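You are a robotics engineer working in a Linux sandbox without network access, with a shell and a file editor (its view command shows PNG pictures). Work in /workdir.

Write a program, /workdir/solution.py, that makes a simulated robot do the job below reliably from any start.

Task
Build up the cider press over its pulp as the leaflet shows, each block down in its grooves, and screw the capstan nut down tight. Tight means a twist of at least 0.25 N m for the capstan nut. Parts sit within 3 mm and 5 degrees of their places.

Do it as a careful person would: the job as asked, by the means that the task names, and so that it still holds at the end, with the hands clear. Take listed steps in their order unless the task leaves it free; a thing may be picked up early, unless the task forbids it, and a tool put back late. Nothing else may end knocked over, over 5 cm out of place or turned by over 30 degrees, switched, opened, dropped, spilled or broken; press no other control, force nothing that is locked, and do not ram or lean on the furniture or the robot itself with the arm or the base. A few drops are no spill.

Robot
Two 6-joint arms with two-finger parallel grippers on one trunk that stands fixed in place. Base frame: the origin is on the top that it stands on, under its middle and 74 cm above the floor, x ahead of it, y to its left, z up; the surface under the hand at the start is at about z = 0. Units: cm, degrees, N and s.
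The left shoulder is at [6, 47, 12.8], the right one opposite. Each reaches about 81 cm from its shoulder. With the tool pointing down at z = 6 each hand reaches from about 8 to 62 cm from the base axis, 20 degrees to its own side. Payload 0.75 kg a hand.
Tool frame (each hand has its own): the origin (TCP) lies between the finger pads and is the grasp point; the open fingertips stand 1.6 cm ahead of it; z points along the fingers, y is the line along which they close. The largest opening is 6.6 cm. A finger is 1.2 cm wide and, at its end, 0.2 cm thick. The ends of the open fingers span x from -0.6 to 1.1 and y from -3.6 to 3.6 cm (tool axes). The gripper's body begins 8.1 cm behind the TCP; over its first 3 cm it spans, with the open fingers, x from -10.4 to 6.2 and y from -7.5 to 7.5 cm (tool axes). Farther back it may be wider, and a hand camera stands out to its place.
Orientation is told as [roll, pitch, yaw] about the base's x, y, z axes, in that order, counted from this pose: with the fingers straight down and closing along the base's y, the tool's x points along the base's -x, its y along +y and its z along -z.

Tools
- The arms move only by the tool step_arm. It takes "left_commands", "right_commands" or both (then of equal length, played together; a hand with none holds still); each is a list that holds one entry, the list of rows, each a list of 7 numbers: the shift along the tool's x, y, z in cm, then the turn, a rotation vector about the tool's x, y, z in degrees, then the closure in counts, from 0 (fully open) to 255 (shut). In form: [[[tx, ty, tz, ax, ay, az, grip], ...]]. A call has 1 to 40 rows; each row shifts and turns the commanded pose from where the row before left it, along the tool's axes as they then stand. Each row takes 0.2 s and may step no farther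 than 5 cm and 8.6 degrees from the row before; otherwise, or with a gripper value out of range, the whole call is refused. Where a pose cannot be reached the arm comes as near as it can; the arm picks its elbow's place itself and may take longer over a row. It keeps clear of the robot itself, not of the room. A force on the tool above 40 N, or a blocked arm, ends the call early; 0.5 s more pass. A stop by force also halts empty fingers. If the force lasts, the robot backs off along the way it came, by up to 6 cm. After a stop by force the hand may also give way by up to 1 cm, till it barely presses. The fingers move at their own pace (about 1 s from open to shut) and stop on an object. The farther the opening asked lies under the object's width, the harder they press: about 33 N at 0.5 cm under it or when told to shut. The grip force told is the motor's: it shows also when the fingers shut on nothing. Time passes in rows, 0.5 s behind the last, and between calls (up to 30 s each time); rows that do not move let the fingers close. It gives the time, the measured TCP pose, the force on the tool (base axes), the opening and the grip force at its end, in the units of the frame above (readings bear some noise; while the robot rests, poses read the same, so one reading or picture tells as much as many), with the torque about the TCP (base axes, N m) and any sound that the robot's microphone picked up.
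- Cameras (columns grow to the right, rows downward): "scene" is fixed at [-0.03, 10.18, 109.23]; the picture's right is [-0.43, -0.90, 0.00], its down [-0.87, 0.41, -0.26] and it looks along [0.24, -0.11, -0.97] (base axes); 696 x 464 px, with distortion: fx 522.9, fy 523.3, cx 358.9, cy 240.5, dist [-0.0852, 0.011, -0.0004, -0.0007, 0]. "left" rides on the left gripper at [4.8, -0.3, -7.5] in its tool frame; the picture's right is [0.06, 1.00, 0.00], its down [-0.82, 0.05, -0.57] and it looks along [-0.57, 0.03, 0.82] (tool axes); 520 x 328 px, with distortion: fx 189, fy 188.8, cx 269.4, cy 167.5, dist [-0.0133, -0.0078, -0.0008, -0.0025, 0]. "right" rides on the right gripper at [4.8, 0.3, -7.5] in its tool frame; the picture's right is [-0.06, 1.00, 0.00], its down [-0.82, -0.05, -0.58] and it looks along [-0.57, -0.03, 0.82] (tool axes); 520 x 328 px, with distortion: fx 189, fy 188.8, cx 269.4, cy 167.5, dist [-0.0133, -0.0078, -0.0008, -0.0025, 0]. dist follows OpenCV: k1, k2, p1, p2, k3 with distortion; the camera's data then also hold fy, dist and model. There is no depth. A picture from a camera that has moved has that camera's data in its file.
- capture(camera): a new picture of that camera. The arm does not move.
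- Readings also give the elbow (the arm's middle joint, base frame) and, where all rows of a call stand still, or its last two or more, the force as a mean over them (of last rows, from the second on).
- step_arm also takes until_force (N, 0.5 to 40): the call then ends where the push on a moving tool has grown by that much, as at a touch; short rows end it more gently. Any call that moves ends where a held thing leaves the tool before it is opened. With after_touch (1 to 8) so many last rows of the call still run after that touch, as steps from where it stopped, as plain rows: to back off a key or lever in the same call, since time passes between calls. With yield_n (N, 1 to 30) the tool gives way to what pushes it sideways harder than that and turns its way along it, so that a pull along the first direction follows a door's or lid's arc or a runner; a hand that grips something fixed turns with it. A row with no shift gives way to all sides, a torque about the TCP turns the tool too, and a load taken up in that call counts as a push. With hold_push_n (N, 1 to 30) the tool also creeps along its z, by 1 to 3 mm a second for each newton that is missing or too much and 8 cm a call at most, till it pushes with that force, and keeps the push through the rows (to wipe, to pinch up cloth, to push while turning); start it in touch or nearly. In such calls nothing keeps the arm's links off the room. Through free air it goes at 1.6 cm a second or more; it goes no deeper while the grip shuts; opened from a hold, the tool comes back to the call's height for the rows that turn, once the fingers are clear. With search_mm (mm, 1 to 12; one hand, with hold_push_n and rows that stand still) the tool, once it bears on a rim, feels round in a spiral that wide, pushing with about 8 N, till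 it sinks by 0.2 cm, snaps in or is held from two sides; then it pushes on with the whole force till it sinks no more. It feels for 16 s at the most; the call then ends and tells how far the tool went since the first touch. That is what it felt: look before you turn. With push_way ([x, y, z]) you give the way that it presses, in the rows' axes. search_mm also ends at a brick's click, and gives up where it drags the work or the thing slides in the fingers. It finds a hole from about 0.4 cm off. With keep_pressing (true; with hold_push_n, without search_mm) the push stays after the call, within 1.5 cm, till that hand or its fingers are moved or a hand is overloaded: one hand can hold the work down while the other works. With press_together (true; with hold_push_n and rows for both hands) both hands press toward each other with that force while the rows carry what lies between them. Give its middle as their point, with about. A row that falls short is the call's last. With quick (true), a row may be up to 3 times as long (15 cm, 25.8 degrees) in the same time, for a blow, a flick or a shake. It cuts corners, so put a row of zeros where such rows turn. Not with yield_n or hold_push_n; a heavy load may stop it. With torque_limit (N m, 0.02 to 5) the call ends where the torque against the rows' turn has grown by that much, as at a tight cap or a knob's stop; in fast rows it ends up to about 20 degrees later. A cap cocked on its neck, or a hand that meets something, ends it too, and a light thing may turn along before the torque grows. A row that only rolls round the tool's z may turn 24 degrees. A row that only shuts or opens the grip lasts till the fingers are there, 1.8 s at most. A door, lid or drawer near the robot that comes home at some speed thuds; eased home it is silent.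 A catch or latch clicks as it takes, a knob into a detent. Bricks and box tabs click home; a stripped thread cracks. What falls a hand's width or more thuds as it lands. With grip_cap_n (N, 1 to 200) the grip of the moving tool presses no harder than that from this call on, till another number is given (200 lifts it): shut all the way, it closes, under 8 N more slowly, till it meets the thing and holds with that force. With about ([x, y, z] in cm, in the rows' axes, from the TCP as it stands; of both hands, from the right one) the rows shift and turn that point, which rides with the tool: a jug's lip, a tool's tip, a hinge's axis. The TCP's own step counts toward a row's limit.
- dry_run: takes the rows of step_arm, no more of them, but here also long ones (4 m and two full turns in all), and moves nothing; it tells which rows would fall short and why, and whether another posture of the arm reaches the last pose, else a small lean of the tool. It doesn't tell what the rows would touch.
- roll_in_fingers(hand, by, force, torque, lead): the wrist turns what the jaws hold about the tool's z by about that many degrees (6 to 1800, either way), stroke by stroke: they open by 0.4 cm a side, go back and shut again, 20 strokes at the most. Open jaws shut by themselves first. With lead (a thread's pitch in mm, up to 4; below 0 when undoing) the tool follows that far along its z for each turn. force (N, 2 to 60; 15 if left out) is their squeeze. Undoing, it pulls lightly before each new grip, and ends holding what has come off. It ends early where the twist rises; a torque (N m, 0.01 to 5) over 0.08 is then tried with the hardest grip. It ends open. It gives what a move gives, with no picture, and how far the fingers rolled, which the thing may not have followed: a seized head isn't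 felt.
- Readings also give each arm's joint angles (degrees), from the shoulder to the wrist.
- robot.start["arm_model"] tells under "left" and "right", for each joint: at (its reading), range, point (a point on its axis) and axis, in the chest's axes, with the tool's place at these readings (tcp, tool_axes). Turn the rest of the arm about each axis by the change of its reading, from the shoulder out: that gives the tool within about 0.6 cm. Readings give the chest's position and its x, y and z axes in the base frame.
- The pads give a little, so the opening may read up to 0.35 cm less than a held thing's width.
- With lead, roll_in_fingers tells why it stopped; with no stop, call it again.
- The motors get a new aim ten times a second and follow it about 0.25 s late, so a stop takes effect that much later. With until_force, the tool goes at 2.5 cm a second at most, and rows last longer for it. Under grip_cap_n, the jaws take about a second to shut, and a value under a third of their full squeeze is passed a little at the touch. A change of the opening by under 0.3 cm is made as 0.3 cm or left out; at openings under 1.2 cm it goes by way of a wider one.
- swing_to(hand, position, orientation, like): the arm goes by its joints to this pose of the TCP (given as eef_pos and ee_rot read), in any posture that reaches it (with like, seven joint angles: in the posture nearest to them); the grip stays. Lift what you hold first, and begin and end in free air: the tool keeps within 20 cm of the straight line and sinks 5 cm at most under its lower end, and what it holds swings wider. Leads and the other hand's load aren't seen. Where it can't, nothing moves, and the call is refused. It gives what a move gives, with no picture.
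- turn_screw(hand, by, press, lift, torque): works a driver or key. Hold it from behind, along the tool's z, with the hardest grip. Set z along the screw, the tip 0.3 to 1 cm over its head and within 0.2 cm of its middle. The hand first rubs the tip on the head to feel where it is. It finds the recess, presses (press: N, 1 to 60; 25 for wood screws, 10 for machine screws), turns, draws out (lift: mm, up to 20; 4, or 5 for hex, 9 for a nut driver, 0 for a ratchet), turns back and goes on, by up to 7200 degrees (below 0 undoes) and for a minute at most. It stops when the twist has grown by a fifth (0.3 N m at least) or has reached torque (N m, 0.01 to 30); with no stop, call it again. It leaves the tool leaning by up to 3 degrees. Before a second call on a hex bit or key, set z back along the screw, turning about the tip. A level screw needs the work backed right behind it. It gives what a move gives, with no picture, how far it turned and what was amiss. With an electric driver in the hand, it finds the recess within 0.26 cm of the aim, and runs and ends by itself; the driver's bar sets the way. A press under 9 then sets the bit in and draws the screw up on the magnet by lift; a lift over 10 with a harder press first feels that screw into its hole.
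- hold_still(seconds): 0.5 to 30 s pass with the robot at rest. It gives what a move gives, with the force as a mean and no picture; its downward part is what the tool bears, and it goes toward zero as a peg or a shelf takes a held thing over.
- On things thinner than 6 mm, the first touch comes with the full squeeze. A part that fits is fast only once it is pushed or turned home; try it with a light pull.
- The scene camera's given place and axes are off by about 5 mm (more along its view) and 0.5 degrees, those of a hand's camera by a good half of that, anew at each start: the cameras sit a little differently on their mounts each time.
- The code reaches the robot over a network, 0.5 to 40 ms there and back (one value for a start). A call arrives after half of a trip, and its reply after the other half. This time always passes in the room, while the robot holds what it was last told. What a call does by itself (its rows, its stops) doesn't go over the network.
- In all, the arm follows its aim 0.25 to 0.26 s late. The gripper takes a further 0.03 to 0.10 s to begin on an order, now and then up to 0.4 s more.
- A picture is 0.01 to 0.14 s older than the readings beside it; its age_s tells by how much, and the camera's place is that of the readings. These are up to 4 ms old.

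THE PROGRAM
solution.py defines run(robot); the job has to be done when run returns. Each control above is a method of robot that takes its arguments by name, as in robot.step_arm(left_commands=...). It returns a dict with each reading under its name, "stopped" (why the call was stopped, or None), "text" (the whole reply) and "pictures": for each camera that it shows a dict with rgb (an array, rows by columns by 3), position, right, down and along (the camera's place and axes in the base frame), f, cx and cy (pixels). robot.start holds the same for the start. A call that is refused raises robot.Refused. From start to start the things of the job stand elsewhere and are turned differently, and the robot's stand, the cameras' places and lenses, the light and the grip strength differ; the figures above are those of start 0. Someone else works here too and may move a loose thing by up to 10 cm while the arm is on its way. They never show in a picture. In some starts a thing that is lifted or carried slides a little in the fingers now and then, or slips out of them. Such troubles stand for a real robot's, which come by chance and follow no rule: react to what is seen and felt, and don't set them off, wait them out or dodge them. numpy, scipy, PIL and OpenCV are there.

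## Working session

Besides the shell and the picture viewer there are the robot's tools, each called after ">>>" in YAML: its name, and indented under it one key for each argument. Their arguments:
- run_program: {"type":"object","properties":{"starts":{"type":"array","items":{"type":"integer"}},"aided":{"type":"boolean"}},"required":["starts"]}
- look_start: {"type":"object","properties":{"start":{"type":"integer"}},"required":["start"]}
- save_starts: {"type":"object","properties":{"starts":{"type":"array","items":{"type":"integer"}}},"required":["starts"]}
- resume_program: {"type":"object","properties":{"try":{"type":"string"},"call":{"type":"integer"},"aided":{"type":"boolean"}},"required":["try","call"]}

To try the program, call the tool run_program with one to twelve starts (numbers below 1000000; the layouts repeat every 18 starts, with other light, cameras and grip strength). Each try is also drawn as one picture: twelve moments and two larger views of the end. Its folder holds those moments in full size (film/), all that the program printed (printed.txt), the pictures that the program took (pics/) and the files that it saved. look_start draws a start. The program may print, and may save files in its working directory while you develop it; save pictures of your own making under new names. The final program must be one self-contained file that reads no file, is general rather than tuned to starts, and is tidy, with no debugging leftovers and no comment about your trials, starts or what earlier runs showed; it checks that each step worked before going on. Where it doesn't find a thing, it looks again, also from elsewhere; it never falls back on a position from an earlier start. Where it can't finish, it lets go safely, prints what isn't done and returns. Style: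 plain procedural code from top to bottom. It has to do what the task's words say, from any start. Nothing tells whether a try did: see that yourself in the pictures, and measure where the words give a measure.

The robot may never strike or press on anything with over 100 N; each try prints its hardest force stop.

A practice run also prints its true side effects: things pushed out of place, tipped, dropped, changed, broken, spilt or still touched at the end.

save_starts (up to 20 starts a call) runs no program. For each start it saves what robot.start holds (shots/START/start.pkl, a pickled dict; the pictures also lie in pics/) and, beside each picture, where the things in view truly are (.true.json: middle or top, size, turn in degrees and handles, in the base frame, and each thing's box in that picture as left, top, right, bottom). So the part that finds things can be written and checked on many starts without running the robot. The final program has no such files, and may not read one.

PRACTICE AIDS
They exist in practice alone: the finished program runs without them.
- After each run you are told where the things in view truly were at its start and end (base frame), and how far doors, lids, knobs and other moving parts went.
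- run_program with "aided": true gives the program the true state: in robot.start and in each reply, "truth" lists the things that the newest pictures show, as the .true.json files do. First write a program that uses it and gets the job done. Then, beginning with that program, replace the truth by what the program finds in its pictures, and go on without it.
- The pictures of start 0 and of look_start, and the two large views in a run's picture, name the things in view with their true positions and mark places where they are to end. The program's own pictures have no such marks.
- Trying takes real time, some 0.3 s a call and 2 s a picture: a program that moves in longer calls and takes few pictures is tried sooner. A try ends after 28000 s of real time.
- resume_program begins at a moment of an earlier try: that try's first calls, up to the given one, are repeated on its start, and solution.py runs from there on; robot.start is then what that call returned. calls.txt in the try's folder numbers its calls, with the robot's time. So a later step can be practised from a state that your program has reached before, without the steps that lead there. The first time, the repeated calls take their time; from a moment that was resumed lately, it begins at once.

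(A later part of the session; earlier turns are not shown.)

```bash
cd /workdir/dev; cat plan.py act.py
```

```text
from kin import *
from see import *

# ---------------------------------------------------------------- room for the arm

PINCH = shift(0.35, 0, 1.0)     # the middle of the pads, in the tool's frame
FINGER = np.vstack([box(-0.2, 0.95, 0, 0.3, 1.55, 1.6), box(-2.9, 2.9, 0.4, 2.9, -7, -5)])
PALM = [box(-2.4, 2.4, -7.6, 7.6, -10.5, -6.7), box(2.4, 6.3, -2.5, 2.5, -11, -6.8),
        box(-12.7, -2.4, -2.5, 2.5, -13.7, -8.2), box(-3.5, 3.5, -3.5, 3.5, -23, -10.5)]
FOREARM = make_shape([box(-4, 4, -4, 4, -33, 3)], unseen=1)
MEETING_SPACE = (17, -24, 9), (42, 24, 24)      # where both hands reach
JOINT_LOW = np.array([-170, -85, 20, -115, 14, -170])
JOINT_HIGH = np.array([170, 76, 158, 115, 122, 170])


def skin(solids, spacing):
    """Points all over the surface of convex solids."""
    points = []
    for corners in solids:
        points += list(corners)
        for a, b, c in corners[ConvexHull(corners).simplices]:
            n = int(np.ceil(np.linalg.norm([b - a, c - a, c - b], axis=1).max() / spacing))
            points += [a + (b - a) * i / n + (c - a) * j / n for i in range(n + 1) for j in range(n + 1 - i)]
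    points = np.array(points)
    return points[np.unique(np.round(points / spacing), axis=0, return_index=True)[1]]


FINGER_SKIN = np.vstack([FINGER, skin([FINGER], 0.7)])
PALM_SKIN = np.vstack(PALM + [skin(PALM, 1.5)])


def finger_pair(points, opening):
    return [(points + (0, opening / 2, 0)) * (1, side, 1) for side in (1, -1)]


def gripper_shape(opening, palm=True):
    solids = finger_pair(FINGER, opening) + PALM * palm
    return make_shape(solids, unseen=len(solids))


def gripper_skin(opening):
    """Points on the gripper, and the room that each should have beyond the fingertips' room."""
    points = np.vstack(finger_pair(FINGER_SKIN, opening) + [PALM_SKIN])
    return points, np.clip(0.1 * (1.6 - points[:, 2]), 0, 0.9)


def room(points, spare, obstacles, most=2.5):
    """How far the points, each with room to spare, stay from the table and the obstacles (shape, pose)."""
    least = min(most, (points[:, 2] - spare).min())
    for shape, T in obstacles:
        local = (points - T[:3, 3]) @ T[:3, :3]
        near = np.maximum(shape['low'] - local, local - shape['high']).max(axis=1) - spare < least
        if near.any():
            least = min(least, (depth_in(shape, local[near]) - spare[near]).min())
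    return least


def true_tool(arm, q):
    """Where the tool truly is at these readings: the joints are off by their offsets, the tool by a drift too."""
    T = tool_at(arm, q + arm['offsets'])
    return shift(*T[:3, 3]) @ arm['drift'] @ shift(*-T[:3, 3]) @ T


def joints(arm, X):
    """The readings at which the tool truly is at X."""
    at = X[:3, 3] - arm['drift'][:3, 3]
    return joints_for(arm, shift(*at) @ inv(arm['drift']) @ shift(*-at) @ X) - arm['offsets']


def leeway(q):
    """Degrees to the nearest end of a joint's range."""
    return np.minimum(q - JOINT_LOW, JOINT_HIGH - q).min()


def arm_room(arm, q, body, obstacles):
    """The room of the forearm and of the points that ride with the tool."""
    forearm = apply(forearm_frame(arm, q + arm['offsets']), np.outer(np.linspace(-30, 0, 9), UP))
    points = np.vstack([apply(true_tool(arm, q), body[0]), forearm])
    return room(points, np.r_[body[1], np.full(9, 4.5)], obstacles)


def arm_solids(arm, q, opening):
    return [(gripper_shape(opening), true_tool(arm, q)), (FOREARM, forearm_frame(arm, q + arm['offsets']))]


def joint_line(arm, corners, pace=3.0, turn=7.0):
    """Joint angles along straight lines through the corners (the first left out), a row apart."""
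    path = []
    for a, b in zip(corners, corners[1:]):
        marks = [tool_at(arm, a + (b - a) * s) for s in np.linspace(0, 1, 5)]
        most = max(max(np.array(gap(A, B)) / (pace, turn)) for A, B in zip(marks, marks[1:]))
        count = max(1, int(np.ceil(4 * most)))
        path += [a + (b - a) * k / count for k in range(1, count + 1)]
    return path


def find_way(arm, start, goal, body, obstacles, rng):
    """The corners of a short way through free air between two postures, or None.

    Postures are drawn at random round the straight way, and the shortest chain of them is tried link by link.
    """
    ends = [(tool_at(arm, q), min(arm_room(arm, q, body, obstacles), 1.0) - 0.15) for q in (start, goal)]

    def free(q):
        wanted = min(2.0, *(least + 0.15 * gap(tool_at(arm, q), end)[0] for end, least in ends))
        return arm_room(arm, q, body, obstacles) >= wanted
    for count in (0, 80, 200, 400):
        bulges = rng.normal([0, -14, 0, 0, 0, 0], [14, 10, 14, 10, 14, 14], (count, 6)) * rng.uniform(0.1, 1.4, (count, 1))
        drawn = start + (goal - start) * rng.uniform(-0.3, 1.3, (count, 1)).clip(0, 1) + bulges
        nodes = np.array([start, goal] + [q for q in drawn if leeway(q) > 0 and free(q)])
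        lengths, tried = np.linalg.norm((nodes[:, None] - nodes) * [1, 1, 0.8, 0.3, 0.5, 0.2], axis=2) + 3, set()
        for _ in range(1 + 2 * count):
            onward, way = dijkstra(lengths, indices=1, return_predecessors=True)[1], [0]
            while onward[way[-1]] >= 0:
                way.append(onward[way[-1]])
            for a, b in sorted(set(zip(way, way[1:])) - tried):
                tried.add((a, b))
                if not all(map(free, rng.permutation(joint_line(arm, nodes[[a, b]], 1.5, 7.0)))):
                    lengths[a, b] = lengths[b, a] = 0
                    break
            else:
                if way[-1] == 1:
                    return list(nodes[way])
                break
    return None


# ---------------------------------------------------------------- grasps


def grasp_sites(kind):
    """Frames on a part between two faces that the pads can take: (frame with y across them, width, cost)."""
    if kind == 'half plate':
        return [(pose((KNOB_X, 0, 2.85), (0, 0, a)), 1.4, 0.0) for a in range(0, 360, 15)]
    if kind == 'collar':
        return [(pose((0, 0, z), (0, 0, a)), 3.2, 3 * (z - 0.2)) for a in range(0, 360, 30) for z in (0.2, 0.62)]
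    if kind == 'nut':
        return [(pose((0, 0, z), (0, 0, a)), 5.8, z - 1.6) for a in range(0, 360, 90) for z in (1.6, 2.0)]
    if kind == 'thrust bar':
        sites = [(shift(x, 0, z), 2.8, z - 0.6) for x in (-0.8, 0, 0.8) for z in (0.6, 1.05)]
    else:
        sites = [(shift(x, 0, z), 2.0, 0.5 * (z - 1.4)) for x in (-3.3, -2.2, -1.1, 0, 1.1, 2.2, 3.3) for z in (1.4, 1.8)]
        for x in (-4.7, -1.3, 0, 1.3, 4.7) if kind == 'long block' else (-3.8, -2.4, 2.4, 3.8):
            sites.append((shift(x, 0, 2.25), 2.0, 1.0))
            sites += [(pose((x, y, 1.3), (90, 0, 0)), 2.6, 2 * abs(y)) for y in (-0.8, -0.3, 0, 0.3, 0.8)]
    return [(F @ spin(z=a), width, cost + 0.04 * F[0, 3] ** 2) for F, width, cost in sites for a in (0, 180)]


def grasps(kind, T, graze, skews):
    """The ways to take a part that lies at T: the tool's pose in the part's frame, before and after the fingers shut.

    The fingers may graze the part's neighbours by so much, and may come askew and roll the part as they shut.
    """
    for F, width, cost in grasp_sites(kind):
        for lean, skew in ((lean, skew) for lean in np.arange(-180, 180, 7.5) for skew in skews):
            G, held = (F @ spin(x=a) @ spin(y=lean) @ TOOL_DOWN @ inv(PINCH) for a in (skew, 0))
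            upward = (T @ G)[2, :3]
            if upward[2] < -0.6 and abs(upward[1]) < 0.55 and apply(inv(G), SHAPES[kind]['corners'])[:, 2].min() > -5.8:
                for opening, extra in {min(6.6, width + 1.3): 1.5, min(6.6, width + 2.6): 0.0}.items():
                    yield {'site': F, 'tool': G, 'held': held, 'width': width, 'opening': opening, 'graze': graze,
                           'cost': cost + extra + 0.1 * abs(skew) + 3 * (1 + upward[2])}


def backed_off(X, by):
    """A tool pose drawn back, half along the fingers and half upward, but never sideways against a finger."""
    return X @ shift(*by * unit(X[2, :3] * (1, 0, 1) - UP))


def poses_cost(arm, poses, opening, obstacles, graze=0.0):
    """How tight some tool poses are for the joints and for the gripper; infinite where one is out of the question."""
    postures = []
    for X in poses:
        postures.append(joints(arm, X))
        if leeway(postures[-1]) < 0 or np.abs(postures[-1] - postures[0]).max() > 70:
            return np.inf
    body, least = gripper_skin(opening), 1.2
    for q in postures[::-1]:
        least = min(least, arm_room(arm, q, body, obstacles) + graze)
        if least < 0.12:
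            return np.inf
    return 0.5 / least + 3 * max(0, 1 - min(map(leeway, postures)) / 18) ** 2


def taking_cost(arm, T, grasp, obstacles):
    X = T @ grasp['tool']
    return poses_cost(arm, [backed_off(X, 7), backed_off(X, 2.5), X], grasp['opening'], obstacles, grasp['graze'])


def best_goal(arm, G, width, goals, obstacles):
    """The cost and the easiest of some goals for a part in whose frame the tool is at G.

    A goal lists poses of the part, from the one over its place down to its place.
    """
    best = (np.inf, None)
    for goal in goals:
        X = goal[-1] @ G
        if X[2, 2] < -0.55 and best[0] > 0.45:
            cost = poses_cost(arm, [P @ G for P in goal[:-1]] + [backed_off(X, 3), X], min(6.6, width + 1.3), obstacles)
            best = (cost, goal) if cost < best[0] else best
    return best


def best_move(arms, T, choices, goals, obstacles):
    """The best hand and grasp to bring a part from T to one of the goals, or None."""
    best, least = None, np.inf
    for grasp in sorted(choices, key=lambda grasp: grasp['cost']):
        for arm in arms:
            cost = grasp['cost'] + 0.15 * max(0, -T[1, 3] * np.sign(arm['shoulder'][1]))
            if cost + 1.0 < least and any((goal[-1] @ grasp['held'])[2, 2] < -0.55 for goal in goals):
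                cost += taking_cost(arm, T, grasp, obstacles)
                if cost + 0.55 < least:
                    cost += best_goal(arm, grasp['held'], grasp['width'], goals, obstacles)[0]
                    if cost < least:
                        best, least = (arm, grasp), cost
    return best


def meeting_pose(arms, tools, obstacles, rng):
    """An easy pose for a part in whose frame two hands are at the tools' poses, found by trying at random, or None."""
    body, best, most = gripper_skin(6.6), None, -np.inf
    for attempt in range(700):
        if attempt < 250:
            M = shift(*rng.uniform(*MEETING_SPACE))
            ways = np.array([unit((M[:3, 3] - arm['shoulder']) * (1, 1, 0)) - 0.7 * UP for arm in arms])
            U, _, V = np.linalg.svd(ways.T @ [G[:3, 2] for G in tools] + rng.normal(0, 0.35, (3, 3)))
            M[:3, :3] = U * (1, 1, np.linalg.det(U @ V)) @ V
        else:
            M = best @ pose(*rng.normal(0, [[3], [12]], (2, 3)) * rng.uniform())
            M[:3, 3] = np.clip(M[:3, 3], *MEETING_SPACE)
        ease = room(M[None, :3, 3], np.array([6.0]), obstacles)
        for arm, X in ((arm, backed_off(M @ G, by)) for by in (0, 7) for arm, G in zip(arms, tools)):
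            if ease - 0.02 * M[2, 3] > most:
                q = joints(arm, X)
                ease = min(ease, leeway(q) / 8)
                ease = min(ease, arm_room(arm, q, body, obstacles)) if ease - 0.02 * M[2, 3] > most else ease
        if ease - 0.02 * M[2, 3] > most:
            best, most = M, ease - 0.02 * M[2, 3]
    return best if most > 0.6 else None


def best_meeting(arms, kind, G, width, goals, obstacles, rng):
    """How the second hand can take a part from the first, whose tool is at G, to bring it to one of the goals.

    Gives its grasp and the part's pose at their meeting, or None.
    """
    giver, choices, able = gripper_shape(width + 1), [], []
    for grasp in grasps(kind, goals[0][-1], 0.0, [0]):
        points, spare = gripper_skin(grasp['opening'])
        least = (depth_in(giver, apply(inv(G) @ grasp['tool'], points)) - 2 * spare).min()
        if least > 0.7:
            choices.append((grasp['cost'] + 3 / min(least, 2.5) + rng.uniform(0, 0.2), grasp))
    for cost, grasp in sorted(choices, key=first):
        if cost + 0.55 < min(map(first, able), default=np.inf):
            able.append((cost + best_goal(arms[1], grasp['held'], grasp['width'], goals, obstacles)[0], grasp))
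    for cost, grasp in sorted(able, key=first)[:3]:
        M = meeting_pose(arms, [G, grasp['tool']], obstacles, rng) if cost < np.inf else None
        if M is not None:
            return grasp, M
    return None


def best_passing(arms, thing, choices, goals, obstacles, rng):
    """A hand and a grasp, well out toward one end, from which the other hand can take a part on, or None."""
    T, tried = thing['pose'], 0
    for grasp in sorted(choices, key=lambda grasp: grasp['cost'] - 0.5 * min(8, abs(apply(grasp['held'], -8 * UP)[0]))):
        for pair in sorted((arms, arms[::-1]), key=lambda pair: -pair[0]['shoulder'][1] * T[1, 3]):
            if tried < 6 and taking_cost(pair[0], T, grasp, obstacles) < 2.5 + 2 * grasp['graze']:
                if best_meeting(pair, thing['kind'], grasp['held'], grasp['width'], goals, obstacles, rng):
                    return pair[0], grasp
                tried += 1
    return None
from plan import *

# ---------------------------------------------------------------- moving the arms

DEAD_BAND = np.array([0.15, 0.85, 0.45, 0.2, 0.3, 0.22])    # degrees by which friction holds each joint back
TOO_LITTLE = np.array([0.05, 0.1, 0.1, 0.1, 0.1, 0.2])      # degrees that are not worth moving a joint for
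SHOULDER = np.array([0, 1.0, 0, 0, 0, 0])
SHUT = 255
SPOTS = np.array([(x, y, 2.0) for x in range(-3, 64, 3) for y in range(-54, 55, 3)])    # where a lost part may lie


class Trouble(Exception):
    """A step did not work out; the job takes stock and goes on from there."""


def take_readings(job, reply):
    for arm in job['arms']:
        arm['read'] = read_tool(reply, arm['name'])
        arm['q'] = joints_for(arm, arm['read'])
        arm['opening'] = reply[arm['name'] + '_opening']
        arm['twist'] = -np.array(reply[arm['name'] + '_ft_torque']) @ arm['read'][:3, 2]
        if arm['load']:
            arm['load']['pose'] = tool(arm) @ arm['hold']


def tool(arm):
    return true_tool(arm, arm['q'])


def other(job, arm):
    return job['arms'][arm is job['arms'][0]]


def play(job, arm, rows, **options):
    """Runs rows; gives the reason if they were stopped or fell short."""
    for batch in (rows[k:k + 40] for k in range(0, len(rows), 40)):
        reply = job['robot'].step_arm(**{arm['name'] + '_commands': [batch]}, **options)
        take_readings(job, reply)
        stopped = reply['stopped'] or next((why for key, why in reply.items() if 'out of reach' in key), None)
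        for row in batch:
            arm['aim'] = arm['aim'] @ pose(row[:3], row[3:6])
        if stopped or gap(arm['aim'], arm['read'])[0] > 4:
            arm['aim'] = arm['read'] if reply['stopped'] else tool_at(arm, arm['q'] + arm['sag'])
< truncated lines 315-583 >
...nd((arms.index(holder), len(poses) - 1, inv(holder['mount']) @ holder['hold'], search[0]))
        best = reconcile(poses, slacks, sightings)
        for thing, T in zip(things[1:], best[len(views) + 1:]):
            thing['pose'] = T
        for arm, view, T, fix in zip(arms, views, best, sure):
            view['pose'] = T
            learn_drift(arm, T @ inv(arm['mount']), fix and not searching)
    if holder:
        holder['hold'] = inv(tool(holder)) @ loose['pose']
    if not shares[:, 0].any():
        raise Trouble('the press does not show')
    return shares[:, -1].max()


def eye_pose(arm, target, around, height, away, aside=20):
    """The tool's pose whose camera looks at a point from a bearing, an elevation and a distance, past the fingertips."""
    line = pose(target, (0, 0, around - 180)) @ spin(y=height - 90) @ shift(z=away)
    return line @ spin(y=aside) @ TOOL_DOWN @ shift(*-arm['mount'][:3, 3])


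def watch_poses(job, arm):
    """Where a hand can look at the top of the press from its own side, and how far from it."""
    side, top = np.sign(arm['shoulder'][1]), apply(job['press']['pose'], (0, 0, 2.5))
    for away in (23, 26, 29, 33):
        for around in (65, 80, 95, 110, 125):
            for height in (28, 38):
                yield eye_pose(arm, top, around * side, height, away), away


def take_post(job, arm, work=(), part=None):
    """Sends a free hand to watch the press, clear of the other's tool poses and with the part (kind, pose) in view."""
    partner = other(job, arm)
    postures = [partner['q']] + [joints(partner, X) for X in work]
    obstacles = obstacles_for(job) + [solid for q in postures for solid in arm_solids(partner, q, 5)]
    choices = []
    for X, away in watch_poses(job, arm):
        q, eye = joints(arm, X), (X @ arm['mount'])[:3, 3]
        if leeway(q) > 0 and arm_room(arm, q, gripper_skin(6.6), obstacles) > 1.8:
            cost = away / 10 + 0.3 * (gap(tool(arm), X)[0] > 1.5)
            if part:
                points = apply(inv(work[-1]) @ part[1], SHAPES[part[0]]['points'][::5])
                cost += 3 * hidden_by(gripper_shape(2), apply(inv(work[-1]), eye), points, 0.3).mean()
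                cost += abs(unit(eye - part[1][:3, 3]) @ unit((work[-1] @ partner['mount'] - part[1])[:3, 3]))
            choices.append((cost, X))
    if not choices:
        raise Trouble(f"the {arm['name']} hand has no room to watch the press")
    X = min(choices, key=first)[1]
    if gap(tool(arm), X)[0] > 1.5:
        arm['grip'] = 0
        travel(job, arm, X)
        survey(job, [arm], rough=True)


# ---------------------------------------------------------------- picking up and putting in place

UNDER = {'long block': 'half plate', 'dark block': 'long block', 'thrust bar': 'dark block'}
# how closely a part is lined up over its place, along and about its own axes
WITHIN = {'half plate': (0.07, 0.06, 0.25, 1.3, 1.3, 0.5), 'long block': (0.07, 0.05, 0.22, 1.5, 1.2, 0.4),
          'dark block': (0.06, 0.05, 0.22, 1.5, 1.2, 0.5), 'thrust bar': (0.07, 0.07, 0.25, 1.5, 1.5, 0.6),
          'collar': (0.06, 0.06, 0.25, 4, 4, 12), 'nut': (0.06, 0.06, 0.25, 1.5, 1.5, 12)}
LEAD_IN = 0.7               # how far the nut sinks onto the spindle before its thread takes


def take(job, arm, thing, grasp):
    """Shuts the fingers on a thing that the hand hovers over, after a last look from close by."""
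    within, partner = np.array([0.15, 0.15, 0.18, 1.5, 2, 1.5]), other(job, arm)
    line_up(job, arm, PINCH, backed_off(thing['pose'] @ grasp['tool'], 2.5) @ PINCH, 2.2 * within)
    if not sight(job, look(job, arm), thing, stiffness([0.3] * 3 + [2] * 3), 0.8):
        if partner['load'] is None:
            forget(job, thing)
        raise Trouble(f"the {thing['kind']} is not where it was")
    line_up(job, arm, PINCH, thing['pose'] @ grasp['tool'] @ PINCH, within)
    set_grip(job, arm, 0)
    if abs(arm['opening'] - grasp['width'] + 0.15) > 0.4:
        raise Trouble(f"the fingers shut to {arm['opening']} cm on the {thing['kind']}")
    site = inv(tool(arm)) @ thing['pose'] @ grasp['site']
    square = np.degrees(np.cross(site[:3, 1], (0, np.sign(site[1, 1]), 0)))
    arm['hold'] = pose(site[:3, 3] * (1, 0, 1), square) @ shift(*-site[:3, 3]) @ site @ inv(grasp['site'])
    arm['load'], arm['grasp'], thing['placed'], partner['load'] = thing, grasp, False, None


def regard_load(job, arm):
    """Measures how the load sits in the fingers, and which way up it is."""
    thing, view = arm['load'], look(job, arm)
    if sight(job, view, thing, *in_hand(arm)):
        shape, screens = SHAPES[thing['kind']], screens_in(job, view, thing)
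        ways = [fit(view, shape, inv(view['pose']) @ T, stiffness([0.2] * 3 + [2] * 3), screens, (5, 3, 2))[0]
                for T in rolled_over(thing['kind'], thing['pose'])]
        if support(view, shape, ways[-1], screens)[0] > support(view, shape, ways[0], screens)[0] + 3:
            thing['pose'], arm['hold'] = view['pose'] @ ways[-1], arm['mount'] @ ways[-1]


def placed(job, kind):
    return [thing for thing in job['things'] if thing['placed'] and thing['kind'] == kind]


def place_of(job, kind, side):
    """Where a part belongs in the press as the leaflet shows it."""
    aside = {'half plate': spin(z=90 - 90 * side), 'long block': shift(y=side * GROOVE),
             'dark block': shift(x=side * GROOVE) @ spin(z=90)}.get(kind, STILL)
    return job['press']['pose'] @ shift(z=LEVEL[kind]) @ aside


def seat(job, kind, side):
    """Where a part goes down into the grooves of the parts under it, as those lie."""
    if kind not in UNDER:
        return place_of(job, kind, side)
    level = job['press']['pose'] @ shift(z=LEVEL[kind])
    outward = {'long block': (0, side, 0), 'dark block': (side, 0, 0), 'thrust bar': (0, 0, 0)}[kind]
    ends = []
    for under in placed(job, UNDER[kind]):
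        T = inv(level) @ under['pose']
        slot = GROOVE * (np.round(outward @ T[:3, :3]) + (kind == 'long block', 0, 0))
        end, due = apply(T, slot) * (1, 1, 0), np.round(apply(T, slot) / GROOVE) * (GROOVE, GROOVE, 0)
        ends.append(end + np.clip(due - end, -0.05, 0.05))
    along = unit(ends[0] - ends[1])
    return level @ pose((ends[0] - along * (ends[0] @ along)) * (kind != 'thrust bar'), (0, 0, heading(along)))


def goals_for(job, kind):
    """The ways down into a kind's free places: a pose over the press, then pairs of poses before and after it enters."""
    top = SPINDLE_TOP - LEVEL[kind]
    heights = {'half plate': [3.5, 1.6, 0], 'long block': [3.5, 1.0, 0], 'dark block': [2.7, 1.05, 0],
               'thrust bar': [top + 1.8, top + 0.5, top - 0.8, 1.05, 0], 'collar': [top + 1.8, top + 0.5, top - 0.7, 0.6],
               'nut': [top + 1.8, top + 0.5, top - 0.5]}[kind]
    outward = [1.2 * (kind == 'half plate')] + [0] * 4
    turns = {'half plate': [0], 'collar': range(0, 360, 15), 'nut': range(0, 360, 15)}.get(kind, [0, 180])
    seats = [seat(job, kind, side) for side in (1, -1)[:COUNT[kind]]]
    return [[S @ spin(z=a) @ shift(x, 0, z) for x, z in zip(outward, heights)] for S in seats for a in turns
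            if all(np.linalg.norm(middle(one) - apply(S, SHAPES[kind]['middle'])) > 3 for one in placed(job, kind))]


def misfit(thing, P):
    """How far a part lies beside P, and how far it stands over it: by its highest corner, or a ring by its middle."""
    shape, T = SHAPES[thing['kind']], inv(P) @ thing['pose']
    marks = shape['middle'][None] if thing['kind'] in ('collar', 'nut') else shape['corners']
    return np.linalg.norm((apply(T, shape['middle']) - shape['middle'])[:2]), (apply(T, marks) - marks)[:, 2].max()


def get_ready(job, arm, goal, stage):
    """Lines the load up for a stage of its way down; gives that way anew, as the parts under it are seen to lie."""
    kind = arm['load']['kind']
    goal = min(goals_for(job, kind), key=lambda one: sum(gap(one[-1], goal[-1])))
    entry = 0.75 if goal[stage + 1][2, 3] > job['press']['pose'][2, 3] + SPINDLE_TOP - 1 else 0.25
    landing = shift(*-arm['overshoot'], entry) @ goal[stage + 1]
    ready = swung(arm, arm['hold'], landing, (goal[stage] - goal[stage + 1])[2, 3] - entry)
    threaded = stage > 1
    line_up(job, arm, arm['hold'], ready, WITHIN[kind] + np.array([0.15, 0.15, 0, 0, 0, 0]) * threaded, not threaded)
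    return goal


def insert(job, arm, goal):
    """Brings the load over its place, lines it up by sight and lowers it, trying again where it lands on an edge."""
    thing, both = arm['load'], [arm, other(job, arm)]
    kind = thing['kind']
    take_post(job, both[1], [P @ inv(arm['hold']) for P in goal], (kind, goal[-1]))
    travel(job, arm, goal[0] @ inv(arm['hold']))
    survey(job, both, thing, rough=True)
    for stage in range(1, len(goal) - 1, 2):
        get_ready(job, arm, goal, stage)
        survey(job, both, thing)
        for attempt in range(10):
            goal = get_ready(job, arm, goal, stage)
            heave(job, arm, (goal[stage + 1] - thing['pose'])[2, 3] - 0.03)
            survey(job, both, thing)
            beside, over = misfit(thing, goal[stage + 1])
            job['notes'].append('%.2f/%.2f' % (beside, over))
            if COUNT[kind] == 2:
                arm['overshoot'] = arm['overshoot'] + 0.3 * np.clip((thing['pose'] - goal[-1])[:2, 3], -0.15, 0.15)
            if over < 0.3 and beside < (0.09 + 0.02 * attempt if kind in BLOCKS else 0.13 + 0.02 * attempt if COUNT[kind] == 2 else 0.25):
                break
            heave(job, arm, max(0.5, (goal[stage] - thing['pose'])[2, 3]))
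        else:
            raise Trouble(f'the {kind} does not go in')
    if kind == 'collar':
        glide(job, arm, shift(*(goal[-1] - thing['pose'])[:3, 3]) @ tool(arm), pace=0.5, free=False)


def set_down(job, arm, goal):
    """Puts the load on the board, lowering it until the hand no longer follows."""
    travel(job, arm, goal[0] @ inv(arm['hold']))
    regard_load(job, arm)
    P = min(rolled_over(arm['load']['kind'], goal[-1]), key=lambda T: gap(T, arm['load']['pose'])[1])
    line_up(job, arm, arm['hold'], swung(arm, arm['hold'], P, 1.3), (0.4, 0.4, 0.4, 1.2, 1.2, 1.2))
    heave(job, arm, (P - arm['load']['pose'])[2, 3])
    for _ in range(4):
        before = tool(arm)[2, 3]
        heave(job, arm, -0.5)
        if before - tool(arm)[2, 3] < 0.2:
            break


def let_go(job, arm):
    """Opens the fingers round what they hold and draws them back."""
    relax(job, arm)
    arm['load'] = None
    set_grip(job, arm, arm['grasp']['width'] + 1.0)
    draw_back(job, arm, backed_off(tool(arm), 4.5))


def pass_over(job, giver, grasp, M):
    """Holds the load out at M, where the other hand finds it and takes it over."""
    taker, thing = other(job, giver), giver['load']
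    travel(job, giver, M @ inv(giver['hold']))
    sight(job, look(job, giver), thing, *in_hand(giver))
    taker['grip'] = counts_for(grasp['opening'])
    travel(job, taker, backed_off(thing['pose'] @ grasp['tool'], 7))
    if not sight(job, look(job, taker), thing, stiffness([1] * 3 + [3] * 3), 3):
        raise Trouble(f"the {taker['name']} hand does not see the {thing['kind']} in the other")
    take(job, taker, thing, grasp)
    let_go(job, giver)
    regard_load(job, taker)


# ---------------------------------------------------------------- screwing the nut down

KEY = shift(z=1.0)          # on the axis that the wrist rolls about, level with the pads
KEY_OPENING, KEY_LIFT = 4.2, 3.2
FIRM = 0.6                  # N m: well over the twist asked for, since the reading holds the wrist's friction too


def key_pose(job, arm, nut):
    """The pose of KEY with the fingers between the nut's wings and the wrist wound back, and how far it leans.

    Upright, the tool cannot reach the top of the spindle, so it leans toward the shoulder by as little as it can.
    """
    at = np.r_[job['press']['pose'][:2, 3], nut['pose'][2, 3] + 1.8]
    tilt = np.cross(UP, unit((arm['shoulder'] - at) * (1, 1, 0)))
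    for lean in range(3, 40):
        poses = [pose(at, tilt * lean) @ spin(z=heading(nut['pose'][:3, 0]) + a) @ TOOL_DOWN for a in range(45, 360, 90)]
        postures = [joints(arm, P @ inv(KEY)) for P in poses]
        choices = [(q[5], P) for q, P in zip(postures, poses) if leeway(q) > 1 and q[2] > 28]
        if choices:
            return min(choices, key=first)[1], lean
    return None, np.inf


def set_key(job, arm, nut):
    """From over the nut, winds the wrist back and lowers the fingers between the wings."""
    for _ in range(4):
        lifted = raised(arm, joints(arm, key_pose(job, arm, nut)[0] @ inv(KEY)), KEY_LIFT)
        drive(job, arm, joint_line(arm, [arm['q'], lifted], turn=8))
        if not survey(job, [arm, other(job, arm)], nut, turns=(0, -18, 18, -36, 36)):
            raise Trouble('the nut does not show on the spindle')
        P = key_pose(job, arm, nut)[0]
        line_up(job, arm, KEY, swung(arm, KEY, P, KEY_LIFT), (0.15, 0.15, 0.45, 2.5, 2.5, 3))
        heave(job, arm, (P - tool(arm) @ KEY)[2, 3] + 0.25)
        if abs((P - tool(arm) @ KEY)[2, 3]) > 0.3:
            heave(job, arm, np.clip((P - tool(arm) @ KEY)[2, 3], -0.7, 0.7))
        if (tool(arm) @ KEY - P)[2, 3] < 0.45:
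            return relax(job, arm)
        heave(job, arm, KEY_LIFT - (tool(arm) @ KEY - P)[2, 3])
    raise Trouble("the fingers do not go between the nut's wings")


def roll(job, arm, nut, by, step, **options):
    """Rolls the wrist, and the nut with it; gives the reason if it was stopped."""
    before, count = arm['q'][5], int(np.ceil(abs(by) / step))
    stopped = play(job, arm, [[0.0] * 5 + [float(by / count), arm['grip']]] * count, **options)
    if by > 0:
        nut['pose'] = nut['pose'] @ spin(z=before - arm['q'][5])
    return stopped


def screw_down(job, nut):
    """Turns the nut down stroke by stroke, the fingers as a key between its wings, until it is tight."""
    arm = min(job['arms'], key=lambda one: key_pose(job, one, nut)[1])
    P = key_pose(job, arm, nut)[0]
    if P is None:
        raise Trouble('the nut is out of reach')
    take_post(job, other(job, arm), [P @ spin(z=a) @ inv(KEY) for a in range(270, -1, -45)])
    arm['grip'] = counts_for(KEY_OPENING)
    travel(job, arm, swung(arm, KEY, P, KEY_LIFT) @ inv(KEY))
    survey(job, [arm], rough=True)
    for _ in range(16):
        set_key(job, arm, nut)
        if roll(job, arm, nut, 160 - arm['q'][5], 8, torque_limit=0.15):
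            for _ in range(20):
                if arm['twist'] < FIRM and arm['q'][5] < 168:
                    roll(job, arm, nut, 3, 3)
        twist = arm['twist']
        roll(job, arm, nut, -6 - 6 * max(twist, 0), 8)
        heave(job, arm, KEY_LIFT + (key_pose(job, arm, nut)[0] - tool(arm) @ KEY)[2, 3])
        job['notes'].append('%.2f/%.2f' % (misfit(nut, place_of(job, 'nut', 1))[1], twist))
        if twist >= FIRM and misfit(nut, place_of(job, 'nut', 1))[1] < 0.25:
            return twist
    raise Trouble('the nut does not come down tight')
```

```bash
cd /workdir/dev; sed -n 38,320p act.py
```

```text
        take_readings(job, reply)
        stopped = reply['stopped'] or next((why for key, why in reply.items() if 'out of reach' in key), None)
        for row in batch:
            arm['aim'] = arm['aim'] @ pose(row[:3], row[3:6])
        if stopped or gap(arm['aim'], arm['read'])[0] > 4:
            arm['aim'] = arm['read'] if reply['stopped'] else tool_at(arm, arm['q'] + arm['sag'])
        for one in job['arms']:
            if one['load'] and one['opening'] < one['grasp']['width'] - 0.7:
                thing, one['load'] = one['load'], None
                forget(job, thing)
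                raise Trouble(f"the {thing['kind']} slipped out of the {one['name']} hand")
        if stopped:
            return stopped
    return None


def drive(job, arm, path, free=True):
    """Goes through joint angles, aiming each joint ahead by what friction and weight hold it back."""
    aims, last, side = [arm['aim']], arm['q'], np.zeros(6)
    for q in path:
        moving = np.abs(q - last) > TOO_LITTLE
        side, last = np.where(moving, np.sign(q - last), side), np.where(moving, q, last)
        aims += straight(aims[-1], tool_at(arm, q + arm['sag'] + side * DEAD_BAND), 4.8, 8.4)
    stopped = play(job, arm, rows_between(aims + aims[-1:], arm['grip']))
    if stopped:
        raise Trouble(f"the {arm['name']} arm was stopped: {stopped}")
    if free:
        arm['sag'] = np.clip(arm['sag'] + 0.45 * np.clip(path[-1] - arm['q'], -0.9, 0.9), -1.4, 1.4)


def glide(job, arm, *poses, pace=1.0, free=True):
    """Takes the tool along straight lines through true poses."""
    marks = [tool(arm)]
    for X in poses:
        marks += straight(marks[-1], X, pace, 5.0)
    path = [joints(arm, X) for X in marks[1:]]
    if min(map(leeway, path)) < min(-6, leeway(arm['q']) - 1):
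        raise Trouble(f"the {arm['name']} arm cannot reach there")
    drive(job, arm, path, free)


def line_up(job, arm, frame, P, within, free=True):
    """Brings a frame that rides with the tool to P, within so much along and about its axes.

    Small misses are made up with the shoulder and the wrist alone, since those slip in the finest steps.
    """
    within, light = np.array(within), np.eye(6)[[1, 3, 4, 5]]
    for attempt in range(9):
        now = tool(arm) @ frame
        miss = six(inv(now) @ P) / within
        if np.abs(miss).max() < 1:
            break
        if attempt > 1 and gap(now, P)[0] > (0.9 if attempt < 4 else 0.6):
            raise Trouble(f"the {arm['name']} hand is held back")
        effects = np.array([six(inv(now) @ true_tool(arm, arm['q'] + one) @ frame) / within for one in light]).T
        step = np.linalg.lstsq(effects, miss, rcond=None)[0]
        if np.abs(effects @ step - miss).max() > 0.8 or np.abs(step).max() > 2.5:
            glide(job, arm, P @ inv(frame), pace=0.8, free=free)
        else:
            step[0] *= abs(six(inv(now) @ P)[:3] @ now[2, :3]) > 0.7 * within[2]
            drive(job, arm, [arm['q'] + step @ light], free)


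def raised(arm, q, by):
    """The posture in which the shoulder alone has raised the tool by so much."""
    return q + SHOULDER * by / ((true_tool(arm, q + SHOULDER) - true_tool(arm, q)) @ PINCH)[2, 3]


def swung(arm, frame, P, by):
    """The pose from which the shoulder alone lowers a frame that rides with the tool by so much to P."""
    return true_tool(arm, raised(arm, joints(arm, P @ inv(frame)), by)) @ frame


def heave(job, arm, by):
    """Raises or lowers the tool with the shoulder alone, which leaves it lined up."""
    drive(job, arm, joint_line(arm, [arm['q'], raised(arm, arm['q'], by)], pace=0.4), free=False)


def draw_back(job, arm, X):
    """Takes the tool straight up and away to X, or with the shoulder alone where X is out of reach."""
    if leeway(joints(arm, X)) > -5:
        glide(job, arm, X)
    else:
        heave(job, arm, (X - tool(arm))[2, 3])


def relax(job, arm):
    """Aims the arm at where it is, so that it no longer presses on anything."""
    drive(job, arm, [arm['q']], free=False)


def counts_for(opening):
    return int(np.clip(round(SHUT * (1 - opening / 6.6)), 0, SHUT))


def set_grip(job, arm, opening):
    """Opens the fingers that far, or shuts them where the opening is 0."""
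    arm['grip'] = counts_for(opening)
    play(job, arm, [[0.0] * 6 + [arm['grip']]])


def middle(thing):
    return apply(thing['pose'], SHAPES[thing['kind']]['middle'])


def round_about(spot, spread):
    """Weights for SPOTS that fall off from a spot."""
    return np.exp(-0.5 * np.sum((SPOTS - spot)[:, :2] ** 2, axis=1) / spread ** 2)


def forget(job, thing):
    """Strikes a part off the list; it is likeliest to be found again near where it was."""
    job['things'] = [one for one in job['things'] if one is not thing]
    job['odds'] = np.maximum(job['odds'], 0.5 * round_about(middle(thing), 25)) + 5 * round_about(middle(thing), 6)


def obstacles_for(job, without=None):
    return job['fixtures'] + [(SHAPES[thing['kind']], thing['pose']) for thing in job['things'] if thing is not without]


def travel(job, arm, X):
    """Takes the tool to a true pose by a way round everything."""
    points, spare = gripper_skin(max(arm['opening'], 6.6 * (1 - arm['grip'] / SHUT)))
    if arm['load']:
        carried = apply(arm['hold'], skin(SHAPES[arm['load']['kind']]['solids'], 0.9))
        points, spare = np.vstack([points, carried]), np.r_[spare, np.zeros(len(carried))]
    partner = other(job, arm)
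    obstacles = obstacles_for(job, arm['load']) + arm_solids(partner, partner['q'], partner['opening'])
    way = find_way(arm, arm['q'], joints(arm, X), (points, spare), obstacles, job['dice'])
    if way is None:
        raise Trouble(f"the {arm['name']} arm finds no free way")
    drive(job, arm, joint_line(arm, way, 3.0 if arm['load'] else 4.0, 7.5))


# ---------------------------------------------------------------- looking with the hands' cameras

FINGER_OUTLINE = [((-1.32, 0.23, -3), (-0.1, 0, 1.6)), ((0, 0, 1.6), (0.76, 0, 1.6)), ((0.86, 0.25, 1.6), (1.85, 1.95, -3))]
IN_HAND = (0.35, 0.15, 0.35, 3, 9, 3)       # how far a load may have slid, along and about the axes of the pads
AT_REST = (0.1, 0.1, 0.03, 0.2, 0.2, 0.7)
ASTRAY = (0.5, 0.5, 0.5, 4, 4, 5)
SHOWS = 0.33                                # the least share of a thing's edges that counts as seen


def camera_skew(view, read, opening):
    """How a hand's camera sits beside its given place, told by the outline of the dark fingers in its picture."""
    share = np.linspace(0.05, 0.95, 24)[:, None]
    lines = [((np.array(line) + (0, opening / 2, 0)) * (1, side, 1))[::side] for side in (1, -1) for line in FINGER_OUTLINE]
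    points = apply(inv(view['read']) @ read, np.vstack([a + share * (b - a) for a, b in lines]))
    grey, move = cv2.GaussianBlur(view['rgb'].mean(axis=2), (0, 0), 0.7), np.zeros(6)
    for span in (16, 8, 3, 3):
        pixels = project(view, apply(pose(move[:3], move[3:]), points))
        along = unit(np.gradient(pixels.reshape(len(lines), -1, 2), axis=1).reshape(-1, 2))
        outward, steps = np.c_[along[:, 1], -along[:, 0]], np.arange(-span, span + 0.1, 0.25)
        tone = read_at(grey if span < 4 else np.log(grey + 25), pixels[:, None] + steps[:, None] * outward[:, None])
        edges = pixels + steps[np.gradient(tone, axis=1).argmax(axis=1), None] * outward

        def misses(guess):
            off = np.sum((edges - project(view, apply(pose(guess[:3], guess[3:]), points))) * outward, axis=1)
            return np.r_[off / (1 + off ** 2) ** 0.4 / 1.5, guess / 0.28]
        move = least_squares(misses, move).x
    return inv(pose(move[:3], move[3:]))


def make_arm(start, hand):
    arm = dict(read_links(start, hand), name=hand, offsets=np.zeros(6), drift=STILL, fixes=[], sag=-0.45 * SHOULDER,
               overshoot=np.zeros(2), grip=0, load=None, aim=read_tool(start, hand))
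    view = make_view(start['pictures'][hand])
    arm['skew'] = camera_skew(view, arm['aim'], start[hand + '_opening'])
    arm['mount'] = inv(arm['aim']) @ view['read'] @ arm['skew']
    return arm


def learn_drift(arm, X, sure):
    """Takes in that the tool truly is at X; the joints' offsets are fitted to all the fixes that were sure."""
    def misses(guess):
        offs = [six(inv(shift(*guess[6:]) @ tool_at(arm, q + guess[:6])) @ Y) for q, Y in arm['fixes']]
        return np.r_[(np.array(offs) / np.repeat([0.15, 0.45], 3)).ravel(), guess / np.repeat([2.5, 0.8], [6, 3])]
    if sure and all(np.abs(q - arm['q']).max() > 10 for q, _ in arm['fixes']):
        arm['fixes'] = arm['fixes'][-15:] + [(arm['q'], X)]
        arm['offsets'] = least_squares(misses, np.zeros(9), loss='soft_l1', f_scale=2, max_nfev=12).x[:6]
    T = tool_at(arm, arm['q'] + arm['offsets'])
    arm['drift'] = X @ inv(T)
    arm['drift'][:3, 3] = (X - T)[:3, 3]


def look(job, arm):
    view = make_view(job['robot'].capture(camera=arm['name'])['pictures'][arm['name']])
    arm['mount'] = inv(arm['read']) @ view['read'] @ arm['skew']
    return dict(view, camera=arm['name'], pose=tool(arm) @ arm['mount'])


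def screens_in(job, view, thing):
    """What may hide a thing's edges from a camera: (shape, pose in its frame, margin)."""
    screens = [(gripper_shape(arm['opening'] + 0.2, arm['name'] != view['camera']), tool(arm), 0.2) for arm in job['arms']]
    screens += [(SHAPES[one['kind']], one['pose'], -0.02 if one['placed'] else 0.05)
                for one in [job['press']] + job['things'] if one is not thing]
    return [(shape, inv(view['pose']) @ T, margin) for shape, T, margin in screens]


def sighting(job, view, thing, stiff, reach=None, moves=(STILL,)):
    """A thing's pose in a camera's frame, the share of its edges that showed, their number and the information."""
    case = view, SHAPES[thing['kind']], inv(view['pose']) @ thing['pose'], stiff, screens_in(job, view, thing)
    return locate(*case, reach, moves) if reach else fit(*case, spans=(3, 2, 2))


def sight(job, view, thing, stiff, reach, moves=(STILL,)):
    """Measures a thing's pose anew in one picture, and the hand that holds it by that; tells whether it showed."""
    T, share = sighting(job, view, thing, stiff, reach, moves)[:2]
    if share > SHOWS:
        thing['pose'] = view['pose'] @ T
        for arm in job['arms']:
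            if arm['load'] is thing and arm['name'] == view['camera']:
                arm['hold'] = inv(tool(arm)) @ thing['pose']
            elif arm['load'] is thing:
                learn_drift(arm, thing['pose'] @ inv(arm['hold']), False)
    return share > SHOWS


def in_hand(arm):
    """The stiffness with which a load is expected where it was held, the reach of a search, and its likely slides."""
    hold = inv(PINCH) @ arm['hold']
    return stiffness(IN_HAND, hold), 1.0, [inv(hold) @ spin(y=a) @ hold for a in (0, -10, 10, -22, 22)]


def trusted(T, info):
    """The information of a sighting, less what errors common to all its edges take away."""
    away = T[:3, :3].T @ T[:3, 3]
    floor = np.diag([0.015, 0.015, 0.015, 0.12, 0.12, 0.12]) ** 2
    floor[:3, :3] += np.outer(away, away) * 0.004 ** 2
    return np.linalg.solve(np.eye(6) + info @ floor, info)


def sight_press(job, view, spread):
    """The press in a hand's picture; it is sought farther off where it does not show as expected."""
    found = sighting(job, view, job['press'], stiffness(spread), 2.5 * spread[0])
    if found[1] < 0.48 and found[2] > 150:
        corners = [spin(x, y, z) for x in (-3, 3) for y in (-3, 3) for z in (-3, 3)]
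        wider = sighting(job, view, job['press'], stiffness([1.5] * 3 + [4.5] * 3), 4, corners)
        if wider[1] > max(0.45, found[1] + 0.08):
            return wider, True
    return found, False


def survey(job, arms, loose=None, rough=False, turns=(0,)):
    """Looks at the press with the hands' cameras; learns their drifts and where the parts on and over it are.

    loose is a part that is held or may have moved, by one of the turns too. Gives the greatest share of its
    edges that a picture showed.
    """
    views = [look(job, arm) for arm in arms]
    things = [job['press']] + [one for one in job['things'] if one['placed'] and one is not loose] + [loose] * bool(loose)
    holder = next((arm for arm in arms if loose and arm['load'] is loose), None)
    poses = [view['pose'] for view in views] + [thing['pose'] for thing in things]
    slacks = [np.repeat([1.0, 3.0], 3) * (1.5 if not arm['fixes'] else 0.5 if rough else 0.25) for arm in arms]
    slacks += [[1e-3] * 6] + [np.array(ASTRAY) * (2, 2, 2, 5, 5, 9) if one is loose else AT_REST for one in things[1:]]
    search = in_hand(holder) if holder else (stiffness(np.array(ASTRAY) * (1, 1, 1, 1, 1, len(turns))), 1.3, [spin(z=a) for a in turns])
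    for searching in (True, False):
        sightings, shares, sure = [], np.zeros((len(views), len(things))), []
        for i, view in enumerate(views):
            for k, thing in enumerate(things):
                if not searching:
                    found = sighting(job, view, thing, stiffness([0.2] * 3 + [1.5] * 3))
                elif k == 0:
                    found, far = sight_press(job, view, slacks[i])
                    slacks[i] = slacks[i] * (1 + 5 * far)
                elif thing is loose:
                    found = sighting(job, view, thing, *search)
                else:
                    continue
                if found[1] > SHOWS and found[2] > (150 if searching and k == 0 else 20):
                    sightings.append((i, len(views) + k, found[0], trusted(found[0], found[3])))
                    shares[i, k] = found[1]
                sure += [found[1] > 0.48 and found[2] > 250] * (k == 0)
        if holder:
            sightings.append((arms.index(holder), len(poses) - 1, inv(holder['mount']) @ holder['hold'], search[0]))
        best = reconcile(poses, slacks, sightings)
        for thing, T in zip(things[1:], best[len(views) + 1:]):
            thing['pose'] = T
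        for arm, view, T, fix in zip(arms, views, best, sure):
            view['pose'] = T
            learn_drift(arm, T @ inv(arm['mount']), fix and not searching)
    if holder:
        holder['hold'] = inv(tool(holder)) @ loose['pose']
```

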